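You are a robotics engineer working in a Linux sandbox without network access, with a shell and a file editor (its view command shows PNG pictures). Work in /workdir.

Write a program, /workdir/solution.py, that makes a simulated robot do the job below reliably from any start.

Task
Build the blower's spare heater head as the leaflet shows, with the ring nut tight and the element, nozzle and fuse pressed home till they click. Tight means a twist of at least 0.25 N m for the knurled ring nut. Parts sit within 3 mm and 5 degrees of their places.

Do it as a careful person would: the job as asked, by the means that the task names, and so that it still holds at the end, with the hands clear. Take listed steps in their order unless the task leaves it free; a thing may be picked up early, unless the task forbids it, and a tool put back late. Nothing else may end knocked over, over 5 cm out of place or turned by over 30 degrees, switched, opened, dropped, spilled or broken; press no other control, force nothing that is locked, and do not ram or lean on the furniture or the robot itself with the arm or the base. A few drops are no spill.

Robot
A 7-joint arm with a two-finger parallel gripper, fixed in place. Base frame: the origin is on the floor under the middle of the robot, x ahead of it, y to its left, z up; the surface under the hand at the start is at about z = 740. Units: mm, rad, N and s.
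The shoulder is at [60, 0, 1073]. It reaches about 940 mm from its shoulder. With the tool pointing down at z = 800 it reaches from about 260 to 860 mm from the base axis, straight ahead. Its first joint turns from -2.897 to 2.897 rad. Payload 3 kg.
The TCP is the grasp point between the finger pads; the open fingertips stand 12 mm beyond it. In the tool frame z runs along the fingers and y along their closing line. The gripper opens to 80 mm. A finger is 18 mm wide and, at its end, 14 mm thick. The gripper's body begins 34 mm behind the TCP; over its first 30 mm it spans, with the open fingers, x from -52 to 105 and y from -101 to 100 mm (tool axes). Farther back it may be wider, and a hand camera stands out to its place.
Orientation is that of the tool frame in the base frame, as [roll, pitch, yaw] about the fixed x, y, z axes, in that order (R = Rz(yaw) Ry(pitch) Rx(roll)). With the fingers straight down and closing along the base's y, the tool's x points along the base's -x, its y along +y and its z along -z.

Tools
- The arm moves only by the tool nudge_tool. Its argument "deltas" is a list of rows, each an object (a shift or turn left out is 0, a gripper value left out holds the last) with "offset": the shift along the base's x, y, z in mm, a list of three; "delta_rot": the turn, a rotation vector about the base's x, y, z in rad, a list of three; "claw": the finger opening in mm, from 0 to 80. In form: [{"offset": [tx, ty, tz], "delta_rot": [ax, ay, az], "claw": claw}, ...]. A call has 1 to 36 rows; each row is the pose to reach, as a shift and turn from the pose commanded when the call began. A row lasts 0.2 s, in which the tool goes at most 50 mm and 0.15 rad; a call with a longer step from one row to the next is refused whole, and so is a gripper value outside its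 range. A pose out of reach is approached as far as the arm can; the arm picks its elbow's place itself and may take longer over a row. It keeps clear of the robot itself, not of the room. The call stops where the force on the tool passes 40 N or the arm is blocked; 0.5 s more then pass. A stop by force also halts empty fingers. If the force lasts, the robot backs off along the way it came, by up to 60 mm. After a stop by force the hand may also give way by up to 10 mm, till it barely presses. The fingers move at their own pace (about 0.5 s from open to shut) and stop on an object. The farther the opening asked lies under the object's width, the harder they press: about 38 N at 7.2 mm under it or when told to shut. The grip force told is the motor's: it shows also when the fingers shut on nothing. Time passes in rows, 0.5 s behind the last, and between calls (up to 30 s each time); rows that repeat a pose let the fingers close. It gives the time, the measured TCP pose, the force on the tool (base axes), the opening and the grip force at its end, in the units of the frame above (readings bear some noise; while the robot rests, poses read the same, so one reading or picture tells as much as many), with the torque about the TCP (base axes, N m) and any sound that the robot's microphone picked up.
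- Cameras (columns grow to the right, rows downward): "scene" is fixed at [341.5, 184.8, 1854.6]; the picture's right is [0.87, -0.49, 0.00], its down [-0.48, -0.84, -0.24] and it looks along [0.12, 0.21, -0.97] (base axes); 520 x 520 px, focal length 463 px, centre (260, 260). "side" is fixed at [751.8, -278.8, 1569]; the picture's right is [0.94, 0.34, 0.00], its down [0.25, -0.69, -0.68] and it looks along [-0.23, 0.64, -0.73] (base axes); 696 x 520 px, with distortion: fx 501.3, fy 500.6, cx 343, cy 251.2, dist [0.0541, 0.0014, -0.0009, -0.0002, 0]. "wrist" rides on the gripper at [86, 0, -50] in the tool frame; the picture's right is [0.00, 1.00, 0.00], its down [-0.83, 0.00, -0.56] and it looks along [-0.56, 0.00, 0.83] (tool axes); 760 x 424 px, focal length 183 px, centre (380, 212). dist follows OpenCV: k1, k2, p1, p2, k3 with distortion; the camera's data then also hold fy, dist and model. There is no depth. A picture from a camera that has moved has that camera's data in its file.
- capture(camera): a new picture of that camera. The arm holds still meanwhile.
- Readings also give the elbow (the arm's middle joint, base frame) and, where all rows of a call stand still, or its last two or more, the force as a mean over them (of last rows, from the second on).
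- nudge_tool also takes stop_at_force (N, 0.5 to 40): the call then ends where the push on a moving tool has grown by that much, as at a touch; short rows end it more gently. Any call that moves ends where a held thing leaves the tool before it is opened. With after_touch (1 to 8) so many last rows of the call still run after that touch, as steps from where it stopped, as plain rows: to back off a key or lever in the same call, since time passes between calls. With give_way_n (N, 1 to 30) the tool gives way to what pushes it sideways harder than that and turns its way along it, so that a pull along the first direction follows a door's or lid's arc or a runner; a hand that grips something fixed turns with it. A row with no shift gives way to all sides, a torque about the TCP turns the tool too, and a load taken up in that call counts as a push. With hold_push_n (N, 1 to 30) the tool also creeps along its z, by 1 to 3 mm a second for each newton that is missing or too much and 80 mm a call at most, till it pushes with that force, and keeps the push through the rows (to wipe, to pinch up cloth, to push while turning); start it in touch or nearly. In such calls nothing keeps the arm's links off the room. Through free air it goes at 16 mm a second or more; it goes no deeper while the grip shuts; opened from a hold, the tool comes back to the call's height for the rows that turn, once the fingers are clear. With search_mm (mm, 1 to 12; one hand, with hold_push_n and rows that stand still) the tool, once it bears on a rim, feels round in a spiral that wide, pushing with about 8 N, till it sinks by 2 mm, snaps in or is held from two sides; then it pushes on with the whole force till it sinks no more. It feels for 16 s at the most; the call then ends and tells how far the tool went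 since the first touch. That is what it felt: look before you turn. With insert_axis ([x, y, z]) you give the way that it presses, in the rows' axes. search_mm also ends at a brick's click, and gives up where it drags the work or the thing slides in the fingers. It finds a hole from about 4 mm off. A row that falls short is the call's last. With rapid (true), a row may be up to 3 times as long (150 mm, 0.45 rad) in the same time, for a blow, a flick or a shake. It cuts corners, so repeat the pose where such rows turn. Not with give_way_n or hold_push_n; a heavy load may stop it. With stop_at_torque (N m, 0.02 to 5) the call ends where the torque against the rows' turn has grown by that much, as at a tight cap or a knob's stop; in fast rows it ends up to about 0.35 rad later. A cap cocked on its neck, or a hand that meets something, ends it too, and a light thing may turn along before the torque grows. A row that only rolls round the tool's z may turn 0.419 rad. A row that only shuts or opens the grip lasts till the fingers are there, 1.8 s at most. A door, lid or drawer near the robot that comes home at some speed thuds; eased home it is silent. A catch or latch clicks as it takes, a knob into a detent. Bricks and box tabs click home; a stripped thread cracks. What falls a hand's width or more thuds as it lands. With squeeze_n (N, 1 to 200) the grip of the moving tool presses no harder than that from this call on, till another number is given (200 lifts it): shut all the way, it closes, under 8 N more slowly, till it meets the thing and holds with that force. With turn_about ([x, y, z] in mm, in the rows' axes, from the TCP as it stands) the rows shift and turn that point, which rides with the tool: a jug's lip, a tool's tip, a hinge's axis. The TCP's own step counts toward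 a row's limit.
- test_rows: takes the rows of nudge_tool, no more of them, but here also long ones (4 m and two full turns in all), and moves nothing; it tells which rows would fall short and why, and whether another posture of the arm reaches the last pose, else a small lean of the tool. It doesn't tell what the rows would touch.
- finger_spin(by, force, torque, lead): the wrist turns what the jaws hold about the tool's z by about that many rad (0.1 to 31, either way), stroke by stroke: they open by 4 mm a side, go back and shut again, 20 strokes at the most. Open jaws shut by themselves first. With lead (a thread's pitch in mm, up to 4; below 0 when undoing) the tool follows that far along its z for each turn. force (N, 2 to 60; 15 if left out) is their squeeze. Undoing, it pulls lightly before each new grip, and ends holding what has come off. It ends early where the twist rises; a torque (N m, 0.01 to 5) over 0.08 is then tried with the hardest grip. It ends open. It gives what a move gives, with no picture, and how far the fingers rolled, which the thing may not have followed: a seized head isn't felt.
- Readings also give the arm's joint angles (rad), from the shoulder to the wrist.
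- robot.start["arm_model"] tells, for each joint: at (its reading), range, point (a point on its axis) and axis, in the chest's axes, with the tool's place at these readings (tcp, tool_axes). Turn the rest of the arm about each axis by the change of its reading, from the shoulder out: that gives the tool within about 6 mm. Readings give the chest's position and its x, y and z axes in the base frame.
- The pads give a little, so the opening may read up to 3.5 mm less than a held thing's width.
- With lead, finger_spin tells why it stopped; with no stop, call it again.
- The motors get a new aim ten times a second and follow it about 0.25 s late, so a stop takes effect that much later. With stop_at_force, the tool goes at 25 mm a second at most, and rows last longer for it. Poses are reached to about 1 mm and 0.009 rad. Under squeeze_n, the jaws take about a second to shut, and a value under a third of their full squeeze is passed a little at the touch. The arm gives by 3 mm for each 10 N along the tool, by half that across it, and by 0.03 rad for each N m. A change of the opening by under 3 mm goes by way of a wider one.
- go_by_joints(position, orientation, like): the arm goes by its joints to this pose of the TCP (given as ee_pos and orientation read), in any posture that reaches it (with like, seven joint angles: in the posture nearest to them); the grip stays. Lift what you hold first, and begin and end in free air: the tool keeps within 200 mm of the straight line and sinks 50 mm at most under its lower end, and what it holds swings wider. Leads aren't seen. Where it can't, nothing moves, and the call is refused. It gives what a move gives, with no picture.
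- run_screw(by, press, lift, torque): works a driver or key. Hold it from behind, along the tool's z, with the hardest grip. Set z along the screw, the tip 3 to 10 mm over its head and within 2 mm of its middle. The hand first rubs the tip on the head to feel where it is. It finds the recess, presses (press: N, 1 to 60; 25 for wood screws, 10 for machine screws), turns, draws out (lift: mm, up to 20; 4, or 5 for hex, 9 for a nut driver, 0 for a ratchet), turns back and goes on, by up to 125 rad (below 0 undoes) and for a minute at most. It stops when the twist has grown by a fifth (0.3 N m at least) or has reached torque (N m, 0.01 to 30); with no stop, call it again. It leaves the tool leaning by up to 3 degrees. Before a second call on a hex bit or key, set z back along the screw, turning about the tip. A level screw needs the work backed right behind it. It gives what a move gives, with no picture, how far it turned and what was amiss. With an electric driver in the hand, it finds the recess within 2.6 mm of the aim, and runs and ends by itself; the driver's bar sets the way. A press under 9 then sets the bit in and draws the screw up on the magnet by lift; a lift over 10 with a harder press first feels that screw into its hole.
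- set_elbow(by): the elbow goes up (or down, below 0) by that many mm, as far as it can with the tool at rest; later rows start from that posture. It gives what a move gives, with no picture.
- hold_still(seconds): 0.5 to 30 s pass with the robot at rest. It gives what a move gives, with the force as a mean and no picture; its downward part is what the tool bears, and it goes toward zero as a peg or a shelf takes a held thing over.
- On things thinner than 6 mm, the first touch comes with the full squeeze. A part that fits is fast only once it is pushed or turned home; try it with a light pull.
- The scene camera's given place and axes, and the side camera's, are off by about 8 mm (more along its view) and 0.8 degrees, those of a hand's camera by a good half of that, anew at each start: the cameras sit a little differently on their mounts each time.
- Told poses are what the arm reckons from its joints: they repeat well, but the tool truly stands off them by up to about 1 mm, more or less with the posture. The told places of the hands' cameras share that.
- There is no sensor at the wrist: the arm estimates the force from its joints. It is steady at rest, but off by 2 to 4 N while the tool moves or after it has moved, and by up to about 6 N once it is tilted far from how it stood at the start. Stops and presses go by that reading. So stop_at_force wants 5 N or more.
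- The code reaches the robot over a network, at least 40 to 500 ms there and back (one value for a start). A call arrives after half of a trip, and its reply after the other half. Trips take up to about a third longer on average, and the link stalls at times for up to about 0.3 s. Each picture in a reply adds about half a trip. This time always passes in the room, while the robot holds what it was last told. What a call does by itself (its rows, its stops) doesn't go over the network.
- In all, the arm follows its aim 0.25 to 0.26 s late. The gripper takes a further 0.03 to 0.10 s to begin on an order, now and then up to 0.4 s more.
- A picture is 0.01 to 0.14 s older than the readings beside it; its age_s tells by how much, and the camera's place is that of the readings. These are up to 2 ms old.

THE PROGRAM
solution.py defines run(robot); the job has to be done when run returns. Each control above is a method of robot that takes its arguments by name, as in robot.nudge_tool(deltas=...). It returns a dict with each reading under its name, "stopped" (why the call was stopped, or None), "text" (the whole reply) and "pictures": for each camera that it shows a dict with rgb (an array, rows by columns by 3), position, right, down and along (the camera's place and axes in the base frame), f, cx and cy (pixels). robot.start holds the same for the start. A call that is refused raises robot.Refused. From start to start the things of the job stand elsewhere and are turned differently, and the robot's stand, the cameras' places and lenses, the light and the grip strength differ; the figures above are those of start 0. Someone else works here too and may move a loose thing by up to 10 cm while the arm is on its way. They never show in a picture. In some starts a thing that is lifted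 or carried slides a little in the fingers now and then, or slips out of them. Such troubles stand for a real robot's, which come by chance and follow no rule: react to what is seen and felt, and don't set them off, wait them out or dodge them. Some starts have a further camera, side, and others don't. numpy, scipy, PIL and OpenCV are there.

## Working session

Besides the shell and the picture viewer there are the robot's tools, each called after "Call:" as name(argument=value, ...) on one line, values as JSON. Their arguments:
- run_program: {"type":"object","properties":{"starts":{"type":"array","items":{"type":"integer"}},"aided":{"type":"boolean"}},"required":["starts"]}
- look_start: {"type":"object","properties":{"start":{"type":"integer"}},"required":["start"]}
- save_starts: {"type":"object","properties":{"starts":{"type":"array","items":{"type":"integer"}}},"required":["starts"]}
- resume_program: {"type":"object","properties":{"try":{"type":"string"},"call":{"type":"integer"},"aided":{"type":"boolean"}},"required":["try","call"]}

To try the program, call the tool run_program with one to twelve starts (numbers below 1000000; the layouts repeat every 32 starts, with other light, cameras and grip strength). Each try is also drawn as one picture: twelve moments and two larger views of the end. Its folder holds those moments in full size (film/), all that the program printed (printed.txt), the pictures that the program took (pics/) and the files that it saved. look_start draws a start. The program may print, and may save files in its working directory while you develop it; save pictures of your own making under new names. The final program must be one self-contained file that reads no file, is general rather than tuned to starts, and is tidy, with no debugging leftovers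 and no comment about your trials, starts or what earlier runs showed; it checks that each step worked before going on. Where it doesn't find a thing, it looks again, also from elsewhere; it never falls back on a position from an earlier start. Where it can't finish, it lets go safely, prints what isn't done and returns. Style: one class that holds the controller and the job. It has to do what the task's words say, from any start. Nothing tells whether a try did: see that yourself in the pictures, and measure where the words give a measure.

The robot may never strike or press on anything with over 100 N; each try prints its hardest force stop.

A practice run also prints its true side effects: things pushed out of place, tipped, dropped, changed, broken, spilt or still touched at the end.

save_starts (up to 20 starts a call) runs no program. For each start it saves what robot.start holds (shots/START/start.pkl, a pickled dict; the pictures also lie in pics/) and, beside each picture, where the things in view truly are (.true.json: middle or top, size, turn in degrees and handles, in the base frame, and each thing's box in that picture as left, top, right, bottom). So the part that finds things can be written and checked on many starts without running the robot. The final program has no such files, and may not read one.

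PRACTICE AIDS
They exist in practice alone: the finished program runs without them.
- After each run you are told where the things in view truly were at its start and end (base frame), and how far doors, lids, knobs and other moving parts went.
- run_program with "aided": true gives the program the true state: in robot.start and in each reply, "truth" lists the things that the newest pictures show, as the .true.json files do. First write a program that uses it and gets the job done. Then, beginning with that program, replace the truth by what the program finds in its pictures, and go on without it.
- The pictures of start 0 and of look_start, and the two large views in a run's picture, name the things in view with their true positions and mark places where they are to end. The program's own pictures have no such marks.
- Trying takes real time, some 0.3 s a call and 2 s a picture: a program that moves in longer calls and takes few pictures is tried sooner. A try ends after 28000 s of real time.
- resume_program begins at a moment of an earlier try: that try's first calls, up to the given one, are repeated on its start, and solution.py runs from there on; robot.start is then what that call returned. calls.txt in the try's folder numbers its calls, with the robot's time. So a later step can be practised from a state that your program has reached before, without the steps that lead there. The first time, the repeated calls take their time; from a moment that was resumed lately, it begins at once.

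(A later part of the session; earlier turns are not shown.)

Call:
run_program(starts=[148,149,150,151,152,153,154,155,156,157])

```text
start 148: the program ran to its end; ended at 811 s after 410 calls; force stops 0; side effects: none; picture: runs/049_start148/film.png
truly, at the start (base frame, mm): heater housing middle [629.0, 42.0, 778.0], turned 85.0 degrees; mica sleeve middle [720.0, 342.0, 757.0], turned -109.0 degrees; diffuser disc middle [736.0, 242.0, 746.0], turned -64.0 degrees; ribbed guard middle [532.0, -218.0, 800.0], turned 20.0 degrees; heating element middle [595.0, 340.0, 810.0], turned -73.0 degrees; knurled ring nut middle [659.0, -103.0, 750.0], turned -44.0 degrees; copper nozzle middle [545.0, -413.0, 775.0], turned 119.0 degrees; thermal fuse middle [576.0, -112.0, 760.0], turned -97.0 degrees
truly, at the end (base frame, mm): heater housing middle [630.0, 42.0, 778.0], turned 85.0 degrees; mica sleeve middle [638.0, 26.0, 849.0], turned -75.0 degrees; diffuser disc middle [638.0, 26.0, 902.0], turned -54.0 degrees; ribbed guard middle [639.0, 26.0, 876.0], turned 28.0 degrees; heating element middle [638.0, 26.0, 853.0], turned -95.0 degrees; knurled ring nut middle [638.0, 26.0, 814.0], turned -52.0 degrees; copper nozzle middle [639.0, 26.0, 947.0], turned 129.0 degrees; thermal fuse middle [644.0, 88.0, 791.0], turned -58.0 degrees; element board middle [537.0, 375.0, 757.0], turned -73.0 degrees; guard board middle [640.0, -382.0, 755.0], turned -100.0 degrees
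The heater head is built.
810 s

start 149: the program ran to its end; ended at 870 s after 464 calls; force stops 0; side effects: none; picture: runs/049_start149/film.png
truly, at the start (base frame, mm): heater housing middle [524.0, -48.0, 778.0], turned -159.0 degrees; mica sleeve middle [555.0, 85.0, 785.0], turned 100.0 degrees; diffuser disc middle [742.0, -64.0, 746.0], turned -110.0 degrees; ribbed guard middle [766.0, -332.0, 800.0], turned -146.0 degrees; heating element middle [616.0, 222.0, 810.0], turned -77.0 degrees; knurled ring nut middle [698.0, -435.0, 757.0], turned -177.0 degrees; copper nozzle middle [779.0, -180.0, 766.0], turned -130.0 degrees; thermal fuse middle [585.0, -364.0, 769.0], turned 10.0 degrees; element board middle [561.0, 260.0, 757.0], turned -77.0 degrees
truly, at the end (base frame, mm): heater housing middle [524.0, -47.0, 778.0], turned -158.0 degrees; mica sleeve middle [534.0, -33.0, 849.0], turned 92.0 degrees; diffuser disc middle [534.0, -33.0, 902.0], turned -104.0 degrees; ribbed guard middle [534.0, -32.0, 876.0], turned -140.0 degrees; heating element middle [534.0, -32.0, 853.0], turned -158.0 degrees; knurled ring nut middle [534.0, -32.0, 814.0], turned 166.0 degrees; copper nozzle middle [534.0, -32.0, 947.0], turned -135.0 degrees; thermal fuse middle [477.0, -55.0, 791.0], turned 136.0 degrees; element board middle [561.0, 260.0, 757.0], turned -77.0 degrees
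Looking for the housing.
The heater head is built.
870 s

start 150: the program ran to its end; ended at 752 s after 407 calls; force stops 0; side effects: none; picture: runs/049_start150/film.png
truly, at the start (base frame, mm): heater housing middle [534.0, -44.0, 778.0], turned 106.0 degrees; mica sleeve middle [462.0, 218.0, 785.0], turned 62.0 degrees; diffuser disc middle [403.0, -13.0, 746.0], turned -171.0 degrees; ribbed guard middle [793.0, -308.0, 800.0], turned -142.0 degrees; heating element middle [665.0, 136.0, 810.0], turned -114.0 degrees; knurled ring nut middle [578.0, -204.0, 750.0], turned 23.0 degrees; copper nozzle middle [596.0, -449.0, 775.0], turned -118.0 degrees; thermal fuse middle [741.0, -373.0, 760.0], turned -172.0 degrees
truly, at the end (base frame, mm): heater housing middle [534.0, -44.0, 778.0], turned 106.0 degrees; mica sleeve middle [548.0, -55.0, 849.0], turned 64.0 degrees; diffuser disc middle [548.0, -56.0, 902.0], turned -171.0 degrees; ribbed guard middle [548.0, -55.0, 876.0], turned -141.0 degrees; heating element middle [548.0, -55.0, 853.0], turned -74.0 degrees; knurled ring nut middle [548.0, -55.0, 814.0], turned -2.0 degrees; copper nozzle middle [548.0, -55.0, 947.0], turned -117.0 degrees; thermal fuse middle [530.0, 4.0, 791.0], turned -172.0 degrees; element board middle [644.0, 200.0, 757.0], turned -114.0 degrees
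The heater head is built.
752 s

start 151: the program ran to its end; ended at 985 s after 422 calls; force stops 0; side effects: none; picture: runs/049_start151/film.png
truly, at the start (base frame, mm): heater housing middle [483.0, 357.0, 778.0], turned 123.0 degrees; mica sleeve middle [556.0, 461.0, 785.0], turned -101.0 degrees; diffuser disc middle [257.0, 746.0, 746.0], turned 142.0 degrees; ribbed guard middle [669.0, 454.0, 800.0], turned -92.0 degrees; heating element middle [406.0, 588.0, 810.0], turned -45.0 degrees; knurled ring nut middle [680.0, 300.0, 750.0], turned -141.0 degrees; copper nozzle middle [917.0, 81.0, 775.0], turned -154.0 degrees; thermal fuse middle [801.0, 93.0, 769.0], turned -80.0 degrees; element board middle [339.0, 591.0, 757.0], turned -45.0 degrees
truly, at the end (base frame, mm): heater housing middle [483.0, 357.0, 778.0], turned 123.0 degrees; mica sleeve middle [499.0, 350.0, 849.0], turned -98.0 degrees; diffuser disc middle [499.0, 350.0, 902.0], turned 144.0 degrees; ribbed guard middle [500.0, 350.0, 876.0], turned -88.0 degrees; heating element middle [499.0, 350.0, 853.0], turned -57.0 degrees; knurled ring nut middle [499.0, 350.0, 814.0], turned -150.0 degrees; copper nozzle middle [499.0, 350.0, 947.0], turned -149.0 degrees; thermal fuse middle [465.0, 402.0, 791.0], turned -123.0 degrees; element board middle [339.0, 591.0, 757.0], turned -45.0 degrees
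The heater head is built.
984 s

start 152: the program ran to its end; ended at 886 s after 512 calls; force stops 0; side effects: none; picture: runs/049_start152/film.png
truly, at the start (base frame, mm): heater housing middle [643.0, 451.0, 778.0], turned -111.0 degrees; mica sleeve middle [494.0, 495.0, 785.0], turned -2.0 degrees; diffuser disc middle [433.0, 691.0, 754.0], turned 19.0 degrees; ribbed guard middle [936.0, 231.0, 809.0], turned 141.0 degrees; heating element middle [383.0, 710.0, 810.0], turned -23.0 degrees; knurled ring nut middle [852.0, 145.0, 759.0], turned 2.0 degrees; copper nozzle middle [680.0, 284.0, 766.0], turned 106.0 degrees; thermal fuse middle [880.0, 296.0, 769.0], turned 137.0 degrees
truly, at the end (base frame, mm): heater housing middle [643.0, 451.0, 778.0], turned -111.0 degrees; mica sleeve middle [640.0, 469.0, 849.0], turned -7.0 degrees; diffuser disc middle [640.0, 469.0, 902.0], turned -1.0 degrees; ribbed guard middle [639.0, 469.0, 876.0], turned -178.0 degrees; heating element middle [639.0, 469.0, 853.0], turned -111.0 degrees; knurled ring nut middle [639.0, 469.0, 814.0], turned -16.0 degrees; copper nozzle middle [639.0, 469.0, 947.0], turned 108.0 degrees; thermal fuse middle [617.0, 411.0, 791.0], turned 145.0 degrees; guard board middle [867.0, 190.0, 755.0], turned -44.0 degrees; element board middle [319.0, 689.0, 757.0], turned -23.0 degrees
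The nut has slipped out of the fingers.
Looking for the nut.
The nozzle has slid in the fingers.
The heater head is built.
885 s

start 153: the program ran to its end; ended at 849 s after 501 calls; force stops 0; side effects: none; picture: runs/049_start153/film.png
truly, at the start (base frame, mm): heater housing middle [648.0, 544.0, 778.0], turned 170.0 degrees; mica sleeve middle [484.0, 589.0, 785.0], turned -159.0 degrees; diffuser disc middle [190.0, 778.0, 746.0], turned 88.0 degrees; ribbed guard middle [497.0, 307.0, 800.0], turned -98.0 degrees; heating element middle [362.0, 628.0, 810.0], turned -67.0 degrees; knurled ring nut middle [464.0, 207.0, 750.0], turned -18.0 degrees; copper nozzle middle [867.0, 242.0, 766.0], turned -34.0 degrees; thermal fuse middle [390.0, 529.0, 760.0], turned 114.0 degrees; element board middle [301.0, 656.0, 757.0], turned -67.0 degrees
truly, at the end (base frame, mm): heater housing middle [648.0, 544.0, 778.0], turned 170.0 degrees; mica sleeve middle [665.0, 551.0, 849.0], turned -92.0 degrees; diffuser disc middle [665.0, 551.0, 902.0], turned 48.0 degrees; ribbed guard middle [664.0, 551.0, 876.0], turned -19.0 degrees; heating element middle [664.0, 551.0, 853.0], turned -10.0 degrees; knurled ring nut middle [664.0, 551.0, 814.0], turned 49.0 degrees; copper nozzle middle [664.0, 551.0, 947.0], turned -30.0 degrees; thermal fuse middle [603.0, 562.0, 791.0], turned 118.0 degrees; element board middle [301.0, 656.0, 757.0], turned -67.0 degrees; heater leaflet middle [512.0, 877.0, 873.0], turned -45.0 degrees; guard board middle [742.0, 174.0, 755.0], turned -45.0 degrees
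Something has come loose: pressing the element home again.
The heater head is built.
849 s

start 154: the program ran to its end; ended at 759 s after 405 calls; force stops 0; side effects: none; picture: runs/049_start154/film.png
truly, at the start (base frame, mm): heater housing middle [695.0, 96.0, 778.0], turned -88.0 degrees; mica sleeve middle [633.0, 179.0, 768.0], turned -171.0 degrees; diffuser disc middle [493.0, 141.0, 746.0], turned -20.0 degrees; ribbed guard middle [737.0, -421.0, 800.0], turned -78.0 degrees; heating element middle [687.0, 281.0, 810.0], turned -97.0 degrees; knurled ring nut middle [533.0, -246.0, 758.0], turned -168.0 degrees; copper nozzle middle [492.0, -370.0, 771.0], turned -65.0 degrees; thermal fuse middle [644.0, -48.0, 760.0], turned -59.0 degrees; element board middle [648.0, 336.0, 757.0], turned -97.0 degrees
truly, at the end (base frame, mm): heater housing middle [695.0, 97.0, 778.0], turned -88.0 degrees; mica sleeve middle [685.0, 111.0, 849.0], turned 127.0 degrees; diffuser disc middle [685.0, 111.0, 902.0], turned -18.0 degrees; ribbed guard middle [685.0, 111.0, 876.0], turned -77.0 degrees; heating element middle [684.0, 111.0, 853.0], turned -88.0 degrees; knurled ring nut middle [684.0, 111.0, 814.0], turned 168.0 degrees; copper nozzle middle [685.0, 111.0, 947.0], turned -61.0 degrees; thermal fuse middle [686.0, 49.0, 791.0], turned -58.0 degrees; element board middle [648.0, 336.0, 757.0], turned -97.0 degrees; heater leaflet middle [877.0, 283.0, 873.0], turned -90.0 degrees; guard board middle [598.0, -352.0, 755.0], turned -90.0 degrees
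The heater head is built.
758 s

start 155: the program ran to its end; ended at 1322 s after 746 calls; force stops 0; side effects: none; picture: runs/049_start155/film.png
truly, at the start (base frame, mm): heater housing middle [485.0, -13.0, 778.0], turned 134.0 degrees; mica sleeve middle [550.0, 383.0, 794.0], turned 100.0 degrees; diffuser disc middle [615.0, 130.0, 746.0], turned -142.0 degrees; ribbed guard middle [691.0, -478.0, 809.0], turned 81.0 degrees; heating element middle [614.0, 274.0, 810.0], turned -95.0 degrees; knurled ring nut middle [416.0, -178.0, 750.0], turned 152.0 degrees; copper nozzle middle [678.0, -199.0, 766.0], turned -83.0 degrees; thermal fuse middle [737.0, -8.0, 760.0], turned -142.0 degrees; element board middle [573.0, 327.0, 757.0], turned -95.0 degrees
truly, at the end (base frame, mm): heater housing middle [485.0, -13.0, 778.0], turned 134.0 degrees; mica sleeve middle [503.0, -17.0, 849.0], turned 101.0 degrees; diffuser disc middle [502.0, -17.0, 902.0], turned -146.0 degrees; ribbed guard middle [503.0, -16.0, 876.0], turned 80.0 degrees; heating element middle [503.0, -17.0, 853.0], turned -46.0 degrees; knurled ring nut middle [503.0, -17.0, 814.0], turned -136.0 degrees; copper nozzle middle [503.0, -16.0, 947.0], turned -77.0 degrees; thermal fuse middle [460.0, 28.0, 791.0], turned 157.0 degrees; element board middle [573.0, 327.0, 757.0], turned -95.0 degrees; heater leaflet middle [886.0, 139.0, 873.0], turned -84.0 degrees
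Something has come loose: pressing the element home again.
The nut has slipped out of the fingers.
Looking for the nut.
The nozzle has slipped out of the fingers.
Looking for the nozzle.
Looking for the housing.
Stopped because the housing can't be found. Not done: last check.
1322 s

start 156: the program ran to its end; ended at 976 s after 471 calls; force stops 0; side effects: none; picture: runs/049_start156/film.png
truly, at the start (base frame, mm): heater housing middle [424.0, 467.0, 778.0], turned 135.0 degrees; mica sleeve middle [215.0, 655.0, 794.0], turned -24.0 degrees; diffuser disc middle [274.0, 580.0, 746.0], turned -75.0 degrees; ribbed guard middle [604.0, 436.0, 800.0], turned -130.0 degrees; heating element middle [249.0, 716.0, 810.0], turned -35.0 degrees; knurled ring nut middle [602.0, 5.0, 750.0], turned -53.0 degrees; copper nozzle middle [539.0, 341.0, 766.0], turned -111.0 degrees; thermal fuse middle [597.0, 567.0, 760.0], turned -46.0 degrees
truly, at the end (base frame, mm): heater housing middle [424.0, 467.0, 778.0], turned 134.0 degrees; mica sleeve middle [441.0, 464.0, 849.0], turned -23.0 degrees; diffuser disc middle [441.0, 464.0, 902.0], turned -74.0 degrees; ribbed guard middle [441.0, 464.0, 876.0], turned -130.0 degrees; heating element middle [441.0, 463.0, 853.0], turned -45.0 degrees; knurled ring nut middle [441.0, 463.0, 814.0], turned -49.0 degrees; copper nozzle middle [441.0, 464.0, 947.0], turned -107.0 degrees; thermal fuse middle [398.0, 508.0, 791.0], turned -152.0 degrees; element board middle [182.0, 708.0, 757.0], turned -35.0 degrees
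The nozzle has slipped out of the fingers.
Looking for the nozzle.
The fuse has slipped out of the fingers.
Looking for the fuse.
The heater head is built.
976 s

start 157: the program ran to its end; ended at 1043 s after 524 calls; force stops 0; side effects: none; picture: runs/049_start157/film.png
truly, at the start (base frame, mm): heater housing middle [519.0, 514.0, 778.0], turned 142.0 degrees; mica sleeve middle [371.0, 710.0, 785.0], turned 100.0 degrees; diffuser disc middle [271.0, 321.0, 746.0], turned 113.0 degrees; ribbed guard middle [687.0, 500.0, 800.0], turned -144.0 degrees; heating element middle [239.0, 641.0, 810.0], turned -31.0 degrees; knurled ring nut middle [478.0, 236.0, 750.0], turned 119.0 degrees; copper nozzle middle [862.0, 189.0, 771.0], turned -171.0 degrees; thermal fuse middle [644.0, 33.0, 760.0], turned 120.0 degrees; element board middle [172.0, 629.0, 757.0], turned -31.0 degrees
truly, at the end (base frame, mm): heater housing middle [519.0, 514.0, 778.0], turned 142.0 degrees; mica sleeve middle [537.0, 513.0, 849.0], turned 95.0 degrees; diffuser disc middle [537.0, 512.0, 902.0], turned 103.0 degrees; ribbed guard middle [537.0, 512.0, 876.0], turned -153.0 degrees; heating element middle [537.0, 513.0, 853.0], turned -39.0 degrees; knurled ring nut middle [537.0, 513.0, 814.0], turned 126.0 degrees; copper nozzle middle [537.0, 512.0, 947.0], turned -179.0 degrees; thermal fuse middle [488.0, 551.0, 791.0], turned -142.0 degrees; heater leaflet middle [525.0, 824.0, 873.0], turned -50.0 degrees; element board middle [172.0, 629.0, 757.0], turned -31.0 degrees; guard board middle [728.0, 212.0, 755.0], turned -53.0 degrees
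The sleeve has slipped out of the fingers.
Looking for the sleeve.
The fuse has slipped out of the fingers.
Looking for the fuse.
The heater head is built.
1042 s
```

```bash
cd /workdir; grep -l leant runs/049*/log.txt; grep -c rows_before runs/049*/log.txt; grep -E 'heard|search|take \w+ |insert |set_down|lower|loss|poke|FAILED|shove|handling|confirm (False|None)|left the tool|inspect|wrench|height_of|plan_strokes|rows_bef' runs/049_start155/log.txt | grep -v measure_grip | cut -c1-150
```

```text
runs/049_start148/log.txt:0
runs/049_start149/log.txt:0
runs/049_start150/log.txt:1
runs/049_start151/log.txt:1
runs/049_start152/log.txt:0
runs/049_start153/log.txt:0
runs/049_start154/log.txt:0
runs/049_start155/log.txt:0
runs/049_start156/log.txt:0
runs/049_start157/log.txt:0
  28   45.2 plan_strokes 0 1.73 0.46
  36   87.3 inspect element [614.  274.1 810.4] y-94.7 t0.0 sup 0.62 
  45  100.5 take element True c0.1 w25.3 q[ 0.47  0.42 -0.02  1.95  0.01  0.77  0.28]
   >> 62 127.5 ['heard: snap']
  68  133.6 insert element True c1
  75  143.8 inspect sleeve [549.4 383.3 795.2] y0.0 t0.0 sup 0.63 
  84  156.9 take sleeve True c0.0 w32.1 q[ 0.69  0.47 -0.02  1.95  0.02  0.72 -0.92]
 102  189.4 insert sleeve True c1
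 109  201.9 inspect disc [614.7 130.3 745.5] y2.4 t0.0 sup 0.74 
 119  218.2 take disc True c0.0 w30.4 q[ 0.19  0.49  0.04  2.14 -0.03  0.52 -0.84]
 132  237.6 insert disc True c1
 140  253.8 inspect guard [ 691.1 -478.6  809.5] y-0.0 t0.0 sup 0.52 
 150  270.6 take guard True c0.0 w43.6 q[-0.65  1.05  0.    0.86 -0.    1.24 -0.91]
   >> 165 299.3 ['heard: pop', "stopped in row 3: the force on the tool changed by as much as was asked; the commanded pose now lies on the row's line
 180  325.0 insert guard True c0
   >> 190 339.1 ['heard: snap']
 192  342.8 poke element c1
 199  356.8 inspect nut [ 415.6 -178.2  751.1] y-1.5 t0.0 sup 0.61 
 209  378.7 take nut True c0.1 w57.2 q[-0.46  0.53 -0.02  2.06  0.06  1.42  0.02]
   >> 210 382.2 ['heard: thud', 'stopped in row 9: the held thing left the tool; the commanded pose is now the measured one']
 210  382.2 travel FAILED [505.48 -17.29 987.76] gap 145.4 q[-0.41  0.25 -0.01  2.    0.1   1.75  0.1 ]
 213  385.0 note_loss nut at [ 442.9 -149.9  982.1]
 213  385.0 insert nut False c1
 252  453.5 search nut [ 430.4 -120.4  750.8] y-0.3 t179.3 
 260  487.4 inspect nut [ 430.6 -120.4  750.5] y-0.2 t179.8 sup 0.55 
 260  487.4 plan_handling nut [ 5.26  0.   -0.41] ax-130.00 c6.2
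 270  520.3 take nut True c6.2 w56.1 q[-0.6   0.3  -0.01  2.53  1.1   0.99  0.36]
 278  537.8 lower 44.8 nut [ 425.5 -298.4  768.5] y104.9 t90.2
 278  537.8 set_down nut [ 425.5 -298.4  768.5] y104.9 t90.2
 286  553.1 inspect nut [ 426.4 -298.7  768.9] y104.9 t90.0 sup 0.64 
 297  580.5 take nut True c0.3 w57.0 q[-0.47  0.43  0.    2.18 -0.71  1.09 -3.26]
 324  628.5 confirm None nut [502.7 -15.7 820.7] y133.9 t0.0 d[0. 0. 0.] sup 0.00/0 
 324  628.5 insert nut False c1
 331  643.9 inspect nut [503.4 -16.6 821.9] y133.9 t0.0 sup 0.48 
 331  643.9 plan_strokes 0 1.73 0.46
 335  660.4 confirm None housing [484.8 -12.1 778.4] y133.9 t0.0 d[0. 0. 0.] sup 0.54/21 
 338  667.6 confirm None housing [485.5 -12.1 778.4] y133.9 t0.0 d[0. 0. 0.] sup 0.49/12 
 421  842.6 wrench True 56.5 56.5 56.5 56.5 56.5 56.3 56.3 56.3 56.3 56.3 56.3 56.1 55.9 55.7 55.7 55.7 55.7 55.7 55.7 75.7 75.7 N36 ft 0.10 0.08 0.19
 431  854.1 wrench True 56.8 56.8 56.5 56.1 55.7 55.7 55.7 55.7 75.7 75.7 N36 ft 0.30 0.23 0.42 0.13 0.61 0.55 1.22 1.07 lag 0.00 0.00 0.36 0.12 0.39 
 442  878.1 inspect housing [485.1 -12.  778.5] y133.9 t0.0 sup 0.55 
 442  878.1 height_of nut 63.7
 450  893.4 inspect nozzle [ 677.9 -199.1  765.7] y1.5 t0.0 sup 0.59 
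   >> 458 909.7 ['stopped in row 11: the held thing left the tool; the commanded pose is now the measured one']
 461  912.5 note_loss nozzle at [ 677.4 -199.5  819. ]
 461  912.5 take nozzle False c0.0 w59.0 q[-0.32  0.65  0.01  1.82  0.    0.67 -0.86]
 473  934.0 search nozzle [ 675.4 -204.2  765.2] y-0.0 t0.0 
 480  950.4 inspect nozzle [ 675.4 -204.2  765.5] y-0.0 t0.0 sup 0.58 
 490  968.6 take nozzle True c0.0 w45.1 q[-0.34  0.65  0.02  1.82 -0.02  0.68 -0.84]
   >> 514 1001.2 ['heard: snap']
 520 1007.7 insert nozzle True c2
 528 1026.5 inspect fuse [736.7  -8.2 760.2] y0.0 t0.0 sup 0.53 
 539 1051.8 take fuse True c0.3 w15.0 q[-0.02  0.62 -0.01  1.9   1.94  0.45  0.79]
   >> 567 1106.4 ['heard: snap']
 573 1112.8 insert fuse True c3
 575 1117.2 travel FAILED [ 483.76    7.71 1027.48] gap 309.1 q[-1.62 -0.76  2.24  2.92  0.55 -0.56 -2.27]
 577 1119.5 travel FAILED [425.22 -17.27 981.18] gap 232.8 q[-1.62 -0.76  2.24  2.92  0.55 -0.57 -2.27]
 579 1121.8 travel FAILED [414.93  -0.34 932.5 ] gap 190.6 q[-1.62 -0.76  2.24  2.92  0.55 -0.57 -2.27]
 581 1124.1 travel FAILED [ 476.56    5.96 1027.48] gap 296.1 q[-1.62 -0.76  2.24  2.92  0.55 -0.57 -2.27]
 583 1127.6 travel FAILED [419.79 -16.75 932.5 ] gap 381.0 q[-1.62 -0.76  2.24  2.92  0.55 -0.57 -2.27]
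 585 1129.9 travel FAILED [416.57 -18.17 932.5 ] gap 418.5 q[-1.62 -0.76  2.24  2.92  0.55 -0.57 -2.27]
 587 1132.3 travel FAILED [ 419.79  -16.75 1002.5 ] gap 442.7 q[-1.62 -0.76  2.24  2.92  0.55 -0.57 -2.27]
 589 1134.6 travel FAILED [ 501.36  -20.12 1027.48] gap 469.7 q[-1.62 -0.76  2.24  2.92  0.55 -0.57 -2.27]
 591 1137.6 travel FAILED [413.22 -18.63 970.98] gap 419.7 q[-1.62 -0.76  2.24  2.92  0.55 -0.57 -2.27]
 593 1139.9 travel FAILED [ 472.68   -6.51 1019.66] gap 453.6 q[-1.62 -0.76  2.24  2.92  0.55 -0.57 -2.27]
 595 1142.2 travel FAILED [402.7   -4.63 949.66] gap 399.5 q[-1.62 -0.76  2.24  2.92  0.55 -0.57 -2.27]
 597 1144.4 travel FAILED [ 490.21  -29.87 1025.97] gap 471.6 q[-1.62 -0.76  2.24  2.92  0.55 -0.57 -2.27]
 599 1147.2 travel FAILED [423.94  -8.61 970.98] gap 321.8 q[-1.62 -0.76  2.24  2.92  0.55 -0.57 -2.27]
 601 1149.5 travel FAILED [ 482.67  -23.91 1019.66] gap 361.6 q[-1.62 -0.76  2.24  2.92  0.55 -0.57 -2.27]
 603 1151.9 travel FAILED [412.69 -22.03 949.66] gap 304.0 q[-1.62 -0.76  2.24  2.92  0.55 -0.57 -2.27]
 605 1154.3 travel FAILED [ 423.94   -8.61 1000.98] gap 349.8 q[-1.62 -0.76  2.24  2.92  0.55 -0.57 -2.27]
 607 1157.0 travel FAILED [471.29   2.95 995.97] gap 263.1 q[-1.62 -0.76  2.24  2.92  0.55 -0.57 -2.27]
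 609 1159.4 travel FAILED [ 497.34  -10.24 1019.66] gap 242.7 q[-1.62 -0.76  2.24  2.92  0.55 -0.57 -2.27]
 611 1161.7 travel FAILED [466.86  -3.21 995.97] gap 272.2 q[-1.62 -0.76  2.24  2.92  0.55 -0.57 -2.27]
 613 1164.0 travel FAILED [ 471.29    2.95 1025.97] gap 292.7 q[-1.62 -0.76  2.24  2.92  0.55 -0.57 -2.27]
 615 1166.4 travel FAILED [ 473.88  326.32 1009.66] gap 493.8 q[-1.62 -0.76  2.24  2.92  0.55 -0.57 -2.27]
 617 1168.7 travel FAILED [464.61 306.11 993.34] gap 461.3 q[-1.62 -0.76  2.24  2.92  0.55 -0.57 -2.27]
 619 1171.1 travel FAILED [ 485.34  314.82 1009.66] gap 520.4 q[-1.62 -0.76  2.24  2.92  0.55 -0.57 -2.27]
 621 1173.5 travel FAILED [ 458.89  332.56 1009.66] gap 464.6 q[-1.62 -0.76  2.24  2.92  0.55 -0.57 -2.27]
 623 1176.2 travel FAILED [ 488.7    48.72 1009.66] gap 372.6 q[-1.62 -0.76  2.24  2.92  0.55 -0.57 -2.27]
 625 1178.4 travel FAILED [470.1   36.52 993.34] gap 349.3 q[-1.62 -0.76  2.24  2.92  0.55 -0.57 -2.27]
 627 1180.7 travel FAILED [ 492.29   32.89 1009.66] gap 409.2 q[-1.62 -0.76  2.24  2.92  0.55 -0.57 -2.27]
 629 1183.0 travel FAILED [ 479.32   61.97 1009.66] gap 337.0 q[-1.62 -0.76  2.24  2.92  0.55 -0.57 -2.27]
 631 1185.4 travel FAILED [ 491.56 -236.09 1009.66] gap 577.9 q[-1.62 -0.76  2.24  2.92  0.55 -0.57 -2.27]
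 633 1187.7 travel FAILED [ 469.33 -235.44  993.34] gap 566.0 q[-1.62 -0.76  2.24  2.92  0.55 -0.57 -2.27]
 635 1190.1 travel FAILED [ 485.44 -251.13 1009.66] gap 627.6 q[-1.62 -0.76  2.24  2.92  0.55 -0.57 -2.27]
 637 1192.6 travel FAILED [ 491.45 -219.85 1009.66] gap 527.1 q[-1.62 -0.76  2.24  2.92  0.55 -0.57 -2.27]
 639 1195.0 travel FAILED [ 486.02 -510.23 1009.66] gap 864.4 q[-1.62 -0.76  2.24  2.92  0.55 -0.57 -2.27]
 641 1197.5 travel FAILED [ 465.5  -501.65  993.34] gap 850.5 q[-1.62 -0.76  2.24  2.92  0.55 -0.57 -2.27]
 643 1200.0 travel FAILED [ 491.75 -495.04 1009.66] gap 812.9 q[-1.62 -0.76  2.24  2.92  0.55 -0.57 -2.27]
 645 1202.5 travel FAILED [ 474.91 -522.07 1009.66] gap 866.4 q[-1.62 -0.76  2.24  2.92  0.55 -0.57 -2.27]
 647 1205.1 travel FAILED [ 666.81 -446.81 1009.66] gap 642.3 q[-1.62 -0.76  2.24  2.92  0.55 -0.57 -2.27]
 649 1207.5 travel FAILED [ 672.41 -468.33  993.34] gap 645.9 q[-1.62 -0.76  2.24  2.92  0.55 -0.57 -2.27]
 651 1210.0 travel FAILED [ 651.25 -451.45 1009.66] gap 615.1 q[-1.62 -0.76  2.24  2.92  0.55 -0.57 -2.27]
 653 1212.6 travel FAILED [ 682.96 -448.47 1009.66] gap 682.2 q[-1.62 -0.76  2.24  2.92  0.55 -0.57 -2.27]
 655 1215.3 travel FAILED [ 654.1  -190.08 1009.66] gap 411.4 q[-1.62 -0.76  2.24  2.92  0.55 -0.57 -2.27]
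 657 1217.7 travel FAILED [ 666.13 -208.78  993.34] gap 405.6 q[-1.62 -0.76  2.24  2.92  0.55 -0.57 -2.27]
 659 1220.2 travel FAILED [ 640.76 -199.33 1009.66] gap 396.1 q[-1.62 -0.76  2.24  2.92  0.55 -0.57 -2.27]
 661 1222.6 travel FAILED [ 669.97 -186.63 1009.66] gap 446.0 q[-1.62 -0.76  2.24  2.92  0.55 -0.57 -2.27]
 663 1225.4 travel FAILED [ 640.28   60.16 1009.66] gap 306.1 q[-1.62 -0.76  2.24  2.92  0.55 -0.57 -2.27]
 665 1227.9 travel FAILED [658.76  47.79 993.34] gap 284.1 q[-1.62 -0.76  2.24  2.92  0.55 -0.57 -2.27]
 667 1230.4 travel FAILED [ 653.46   69.64 1009.66] gap 330.6 q[-1.62 -0.76  2.24  2.92  0.55 -0.57 -2.27]
 669 1232.8 travel FAILED [ 631.73   46.36 1009.66] gap 307.1 q[-1.62 -0.76  2.24  2.92  0.55 -0.57 -2.27]
 671 1235.5 travel FAILED [ 631.72  306.32 1009.66] gap 434.2 q[-1.62 -0.76  2.24  2.92  0.55 -0.57 -2.27]
 673 1237.9 travel FAILED [653.53 301.98 993.34] gap 414.9 q[-1.62 -0.76  2.24  2.92  0.55 -0.57 -2.27]
 675 1240.4 travel FAILED [ 629.12  290.29 1009.66] gap 445.7 q[-1.62 -0.76  2.24  2.92  0.55 -0.57 -2.27]
 677 1242.7 travel FAILED [ 640.25  320.13 1009.66] gap 440.1 q[-1.62 -0.76  2.24  2.92  0.55 -0.57 -2.27]
 679 1245.5 travel FAILED [ 411.93  406.77 1030.98] gap 573.1 q[-1.62 -0.76  2.24  2.92  0.55 -0.57 -2.27]
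 681 1247.7 travel FAILED [ 359.54  338.85 1009.66] gap 503.3 q[-1.62 -0.76  2.24  2.92  0.55 -0.57 -2.27]
 683 1250.0 travel FAILED [ 363.96  355.79 1030.98] gap 537.3 q[-1.62 -0.76  2.24  2.92  0.55 -0.57 -2.27]
 685 1252.3 travel FAILED [ 389.26  410.71 1030.98] gap 550.8 q[-1.62 -0.76  2.24  2.92  0.55 -0.57 -2.27]
 687 1254.7 travel FAILED [ 424.83  115.57 1009.66] gap 376.1 q[-1.62 -0.76  2.24  2.92  0.55 -0.57 -2.27]
 689 1256.9 travel FAILED [408.86 100.09 993.34] gap 354.4 q[-1.62 -0.76  2.24  2.92  0.55 -0.57 -2.27]
 691 1259.1 travel FAILED [ 413.12  126.82 1009.66] gap 348.2 q[-1.62 -0.76  2.24  2.92  0.55 -0.57 -2.27]
 693 1261.4 travel FAILED [ 431.34  100.7  1009.66] gap 405.3 q[-1.62 -0.76  2.24  2.92  0.55 -0.57 -2.27]
 695 1264.0 travel FAILED [ 431.94 -173.71 1009.66] gap 521.1 q[-1.62 -0.76  2.24  2.92  0.55 -0.57 -2.27]
 697 1266.2 travel FAILED [ 409.71 -174.35  993.34] gap 513.4 q[-1.62 -0.76  2.24  2.92  0.55 -0.57 -2.27]
 699 1268.5 travel FAILED [ 426.71 -189.07 1009.66] gap 571.1 q[-1.62 -0.76  2.24  2.92  0.55 -0.57 -2.27]
 701 1270.8 travel FAILED [ 430.9  -157.51 1009.66] gap 471.7 q[-1.62 -0.76  2.24  2.92  0.55 -0.57 -2.27]
 703 1273.4 travel FAILED [ 425.63 -450.84 1009.66] gap 810.0 q[-1.62 -0.76  2.24  2.92  0.55 -0.57 -2.27]
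 705 1275.9 travel FAILED [ 405.26 -441.9   993.34] gap 797.9 q[-1.62 -0.76  2.24  2.92  0.55 -0.57 -2.27]
 707 1278.2 travel FAILED [ 414.32 -462.48 1009.66] gap 809.6 q[-1.62 -0.76  2.24  2.92  0.55 -0.57 -2.27]
 709 1280.7 travel FAILED [ 431.62 -435.75 1009.66] gap 758.1 q[-1.62 -0.76  2.24  2.92  0.55 -0.57 -2.27]
 711 1283.1 travel FAILED [ 606.25 -386.86 1009.66] gap 567.4 q[-1.62 -0.76  2.24  2.92  0.55 -0.57 -2.27]
 713 1285.4 travel FAILED [ 612.14 -408.31  993.34] gap 570.0 q[-1.62 -0.76  2.24  2.92  0.55 -0.57 -2.27]
 715 1287.7 travel FAILED [ 622.42 -388.31 1009.66] gap 605.9 q[-1.62 -0.76  2.24  2.92  0.55 -0.57 -2.27]
 717 1290.1 travel FAILED [ 590.76 -391.71 1009.66] gap 541.9 q[-1.62 -0.76  2.24  2.92  0.55 -0.57 -2.27]
 719 1292.7 travel FAILED [ 591.8  -131.16 1009.66] gap 336.7 q[-1.62 -0.76  2.24  2.92  0.55 -0.57 -2.27]
 721 1295.0 travel FAILED [ 604.95 -149.1   993.34] gap 326.1 q[-1.62 -0.76  2.24  2.92  0.55 -0.57 -2.27]
 723 1297.4 travel FAILED [ 607.43 -126.75 1009.66] gap 368.1 q[-1.62 -0.76  2.24  2.92  0.55 -0.57 -2.27]
 725 1299.7 travel FAILED [ 579.05 -141.21 1009.66] gap 325.9 q[-1.62 -0.76  2.24  2.92  0.55 -0.57 -2.27]
 727 1302.3 travel FAILED [ 577.27  116.55 1009.66] gap 280.0 q[-1.62 -0.76  2.24  2.92  0.55 -0.57 -2.27]
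 729 1304.5 travel FAILED [597.03 106.34 993.34] gap 251.5 q[-1.62 -0.76  2.24  2.92  0.55 -0.57 -2.27]
 731 1306.9 travel FAILED [ 589.3   127.45 1009.66] gap 298.5 q[-1.62 -0.76  2.24  2.92  0.55 -0.57 -2.27]
 733 1309.3 travel FAILED [ 570.33  101.87 1009.66] gap 285.2 q[-1.62 -0.76  2.24  2.92  0.55 -0.57 -2.27]
 735 1311.9 travel FAILED [ 570.23  361.44 1009.66] gap 462.4 q[-1.62 -0.76  2.24  2.92  0.55 -0.57 -2.27]
 737 1314.4 travel FAILED [592.41 359.81 993.34] gap 443.8 q[-1.62 -0.76  2.24  2.92  0.55 -0.57 -2.27]
 739 1316.7 travel FAILED [ 569.61  345.22 1009.66] gap 476.0 q[-1.62 -0.76  2.24  2.92  0.55 -0.57 -2.27]
 741 1319.0 travel FAILED [ 570.23  361.44 1039.66] gap 475.9 q[-1.62 -0.76  2.24  2.92  0.55 -0.57 -2.27]
 744 1322.4 travel FAILED [459.43  30.28 997.66] gap 149.8 q[-1.62 -0.76  2.24  2.92  0.55 -0.57 -2.27]
```

View /workdir/runs/049_start155/film.png

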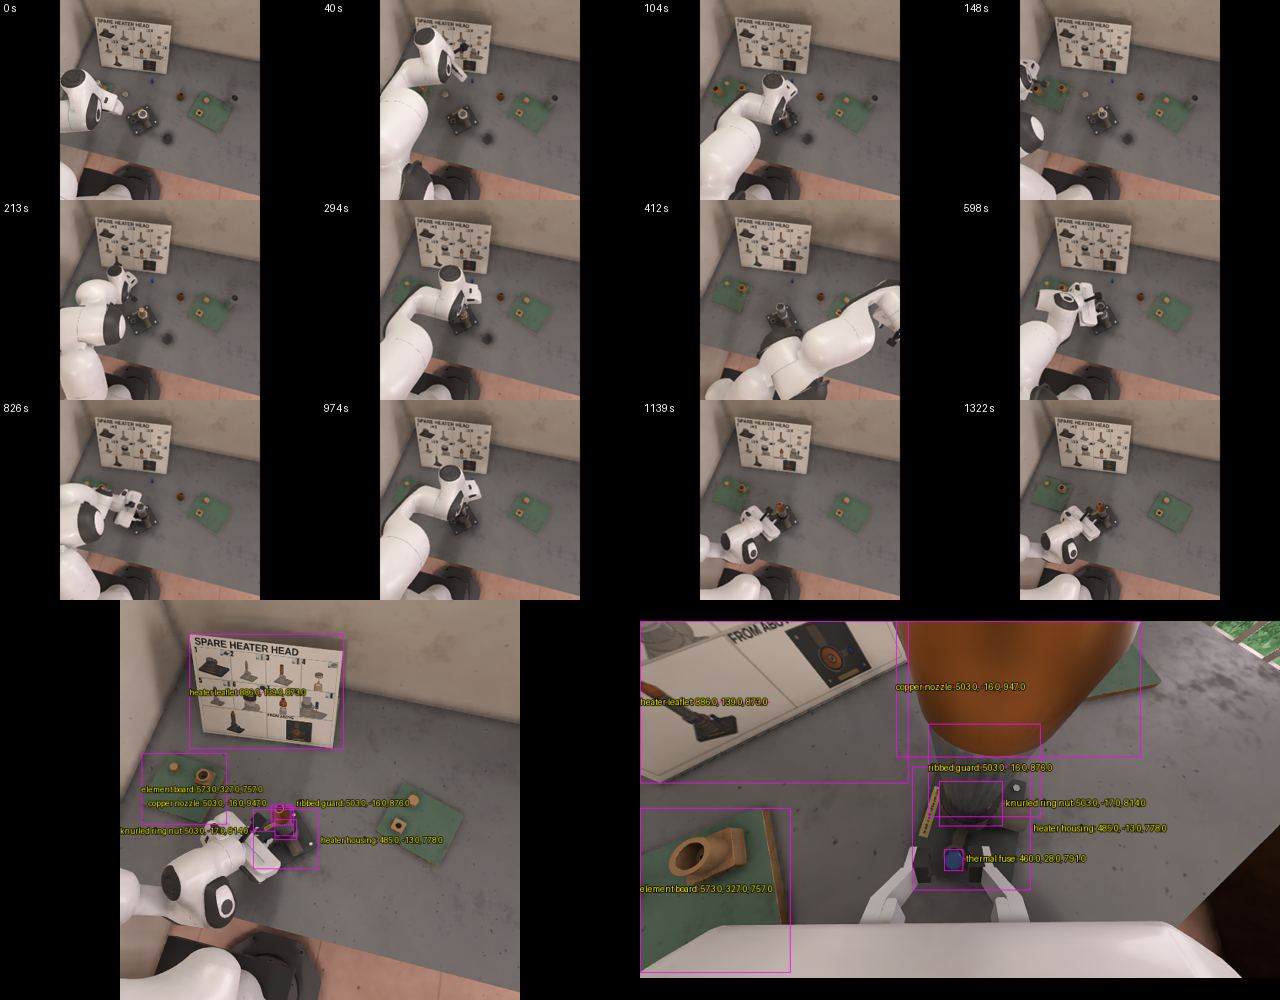

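```bash
cd /workdir; awk '($1+0>=520 && $1+0<=580) || ($1==">>" && $2>=520 && $2<=580)' runs/049_start155/log.txt | cut -c1-210; sed -n 536,548p runs/049_start155/calls.txt; for r in runs/049* runs/047*; do grep -h 'FAILED\|change_posture\|swing_joints False' $r/log.txt | head -3 | sed "s|^|$r |" | cut -c1-170; done
```

```text
 520 1007.7 confirm True housing [485.2 -11.7 778.5] y134.1 t0.0 d[-0.27  0.05 -0.  ] sup 0.60/133 
 520 1007.7 confirm True nozzle [502.9 -16.1 947.5] y134.0 t0.0 d[-0.12 -0.55 -0.01] sup 0.62/94 
 520 1007.7 insert nozzle True c2
 522 1016.4 swing_joints True q[-0.04  0.8   0.02  1.52 -0.02  0.82  0.1 ]
 526 1025.4 swing_joints True q[ 0.02  0.69  0.01  1.72 -0.02  0.73 -1.94]
 528 1026.5 inspect fuse [736.7  -8.2 760.2] y0.0 t0.0 sup 0.53 
 530 1038.4 swing_joints True q[ 0.01 -0.   -0.02  2.27  1.4   0.41  1.39]
 530 1038.4 change_posture True q[ 0.01 -0.   -0.02  2.27  1.4   0.41  1.39]
 533 1041.9 confirm True fuse [736.2  -9.  760.2] y0.0 t0.0 d[-0.51 -0.8  -0.  ] sup 0.53/64 
 539 1051.8 measure_grip None w15.0 [-27.7   -0.    23.55] ax49.96 -> [-27.36  -0.01  24.04] ax49.90 near 0.52/25 best 0.56 n8  fuse [737.   -8.9 820.2] y0.0 t0.1 
 539 1051.8 take fuse True c0.3 w15.0 q[-0.02  0.62 -0.01  1.9   1.94  0.45  0.79]
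 540 1056.2 swing_joints False q[-0.01 -0.   -0.    2.27  1.4   0.41  1.39]
 541 1058.0 swing_joints False q[-0.05 -0.35  0.01  2.5   1.15  0.47  1.66]
 541 1058.0 change_posture False q[-0.05 -0.35  0.01  2.5   1.15  0.47  1.66]
   >> 544 1073.0 ['out of reach, approached as far as the arm can: row 1']
   >> 545 1073.9 ['out of reach, approached as far as the arm can: row 1']
 545 1073.9 raise_elbow 1.88 -> q[-1.59 -0.75  2.2   2.93  0.52 -0.56 -2.25]
 547 1075.1 measure_grip None w15.0 [-27.36  -0.01  24.04] ax49.90 -> [-27.31  -0.    24.15] ax49.92 near 0.56/25 best 0.56 n8  fuse [460.4  28.2 838.5] y-61.0 t0.3 
 547 1075.1 confirm True housing [484.7 -11.1 778.5] y134.1 t0.0 d[-0.46  0.52  0.  ] sup 0.61/48 
 547 1075.1 line_up [459.86  28.86 740.52] q[-1.59 -0.75  2.2   2.93  0.52 -0.56 -2.25]
 549 1079.2 sink True to 55.7 foot [ 0.53 -0.18 56.25] off [ 0.53 -0.18] lag [ 0.5 -0.1  0.4] c2
 550 1081.0 sink True to 52.2 foot [ 0.43  0.62 52.05] off [0.43 0.62] lag [0.7 0.7 0.2] c2
 551 1082.9 sink True to 48.0 foot [-0.77 -0.28 48.35] off [-0.77 -0.28] lag [-0.3  0.1  0.5] c2
 552 1084.8 sink True to 44.3 foot [-0.17  0.32 44.45] off [-0.17  0.32] lag [-0.1  0.5  0.6] c2
 553 1086.7 sink False to 40.4 foot [-0.75 -0.94 42.05] off [-0.75 -0.94] lag [-0.8 -0.7  2.2] c2
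 555 1090.2 sink False to 40.6 foot [-1.09 -1.2  42.65] off [-1.09 -1.2 ] lag [-1.  -1.   2.4] c2
 557 1093.7 sink True to 41.3 foot [-0.78 -1.38 42.45] off [-0.78 -1.38] lag [-0.7 -1.1  1.6] c2
   >> 558 1094.6 ['out of reach, approached as far as the arm can: row 1 (row 1: joint 6 at its end (1 is at the shoulder); short by 3.0 mm and 0.017 rad)']
 558 1094.6 sink False to 38.4 foot [-0.78 -1.38 42.45] off [-0.78 -1.38] lag [0. 0. 0.] c2
 560 1097.8 sink True to 40.2 foot [-0.09 -0.11 41.35] off [-0.59 -0.6 ] lag [-0.2 -0.1  1.1] c2
 561 1099.7 sink True to 37.3 foot [ 0.31 -0.21 36.45] off [-0.19 -0.7 ] lag [-0.1 -0.5  0.2] c2
 562 1101.0 sink True to 35.0 foot [ 0.3   0.09 35.35] off [-0.19 -0.41] lag [-0.1 -0.5  0.5] c2
 562 1101.0 feed True
   >> 567 1106.4 ['heard: snap']
 568 1107.4 press True z 807.2 foot [-0.01 -0.11 30.25] c3
 573 1112.8 confirm True housing [484.6 -11.3 778.5] y134.1 t0.0 d[-0.11 -0.11  0.  ] sup 0.52/82 
 573 1112.8 confirm True fuse [460.   28.6 791.5] y134.1 t0.0 d[ 0.14 -0.23 -0.  ] sup 0.66/36 
 573 1112.8 insert fuse True c3
   >> 574 1116.2 ['out of reach, approached as far as the arm can: row 1']
   >> 575 1117.2 ['out of reach, approached as far as the arm can: row 1']
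 575 1117.2 raise_elbow 1.95 -> q[-1.62 -0.76  2.24  2.92  0.55 -0.56 -2.27]
 575 1117.2 change_posture False q[-1.62 -0.76  2.24  2.92  0.55 -0.56 -2.27]
 575 1117.2 travel FAILED [ 483.76    7.71 1027.48] gap 309.1 q[-1.62 -0.76  2.24  2.92  0.55 -0.56 -2.27]
   >> 576 1118.5 ['out of reach, approached as far as the arm can: row 1']
   >> 577 1119.5 ['out of reach, approached as far as the arm can: row 1']
 577 1119.5 raise_elbow 2.24 -> q[-1.62 -0.76  2.24  2.92  0.55 -0.57 -2.27]
 577 1119.5 change_posture False q[-1.62 -0.76  2.24  2.92  0.55 -0.57 -2.27]
 577 1119.5 travel FAILED [425.22 -17.27 981.18] gap 232.8 q[-1.62 -0.76  2.24  2.92  0.55 -0.57 -2.27]
   >> 578 1120.8 ['out of reach, approached as far as the arm can: row 1']
   >> 579 1121.8 ['out of reach, approached as far as the arm can: row 1']
 579 1121.8 raise_elbow 2.24 -> q[-1.62 -0.76  2.24  2.92  0.55 -0.57 -2.27]
 579 1121.8 change_posture False q[-1.62 -0.76  2.24  2.92  0.55 -0.57 -2.27]
 579 1121.8 travel FAILED [414.93  -0.34 932.5 ] gap 190.6 q[-1.62 -0.76  2.24  2.92  0.55 -0.57 -2.27]
   >> 580 1123.2 ['out of reach, approached as far as the arm can: row 1']
536 1047.7 s nudge_tool
537 1050.6 s nudge_tool
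538 1051.8 s hold_still
539 1052.0 s capture
540 1056.2 s nudge_tool
541 1058.0 s nudge_tool
542 1067.6 s nudge_tool
543 1071.3 s nudge_tool
544 1073.0 s set_elbow
545 1073.9 s set_elbow
546 1075.1 s hold_still
547 1075.3 s capture
548 1077.3 s nudge_tool
runs/049_start149  194  353.9 change_posture True q[-0.24  0.01  0.26  2.27  1.55  0.14  1.46]
runs/049_start149  224  405.4 change_posture True q[-0.07  0.23  0.    1.79  0.24  1.24 -2.08]
runs/049_start149  422  771.9 change_posture False q[-0.07  0.1   0.03  2.71 -2.27  0.63 -0.33]
runs/049_start151  380  888.6 change_posture True q[ 0.08  0.01 -0.01  2.25  1.31  0.56  1.34]
runs/049_start151  390  911.5 swing_joints False q[0.04 0.01 0.02 2.25 1.31 0.57 1.34]
runs/049_start151  391  913.9 swing_joints False q[ 0.01 -0.33  0.02  2.46  1.14  0.64  1.53]
runs/049_start152  238  430.8 swing_joints False q[ 1.23  0.57 -0.62  1.84 -0.42  0.22 -2.12]
runs/049_start154  184  348.9 swing_joints False q[ 0.55  0.66 -0.81  2.26 -1.05  0.62 -0.58]
runs/049_start155  210  382.2 travel FAILED [505.48 -17.29 987.76] gap 145.4 q[-0.41  0.25 -0.01  2.    0.1   1.75  0.1 ]
runs/049_start155  288  566.2 change_posture True q[-0.5   0.39  0.04  1.61 -0.63  1.59 -3.63]
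runs/049_start155  299  588.6 change_posture True q[ 0.12  0.11  0.04  2.09 -1.07  1.01 -1.19]
runs/049_start156  333  689.2 travel FAILED [440.59 464.12 989.36] gap 159.2 q[ 0.58  0.21  0.04  2.04 -0.01  0.89 -0.96]
runs/049_start157   89  175.7 travel FAILED [ 537.37  512.24 1011.97] gap 231.2 q[ 1.07  0.81  0.06  1.07 -0.05  1.26 -0.94]
runs/049_start157  462  918.0 travel FAILED [488.01 551.1  854.27] gap 417.9 q[ 0.55  0.43  0.15  2.17 -0.74  1.28 -0.41]
runs/047_start138  475  881.8 change_posture True q[-0.2   0.03  0.15  2.18 -0.58  0.63 -1.99]
runs/047_start143  404  749.6 swing_joints False q[ 0.11  1.02 -0.64  1.51 -0.78  0.22 -1.44]
runs/047_start144  218  375.9 swing_joints False q[ 0.33  0.7   0.7   1.57 -0.22  1.11 -1.85]
runs/047_start146   84  186.8 swing_joints False q[ 1.99  1.09 -0.79  1.78 -0.6   1.45 -0.78]
runs/047_start146  204  416.2 swing_joints False q[ 1.72  0.98 -1.11  2.24 -0.92 -0.02 -0.93]
runs/047_start177  435  908.1 swing_joints False q[ 0.49  0.83  0.71  1.77 -1.76  1.11 -0.95]
runs/047_start177  457  940.5 swing_joints False q[ 0.85  0.71  0.26  1.76 -1.52  0.87 -0.93]
```

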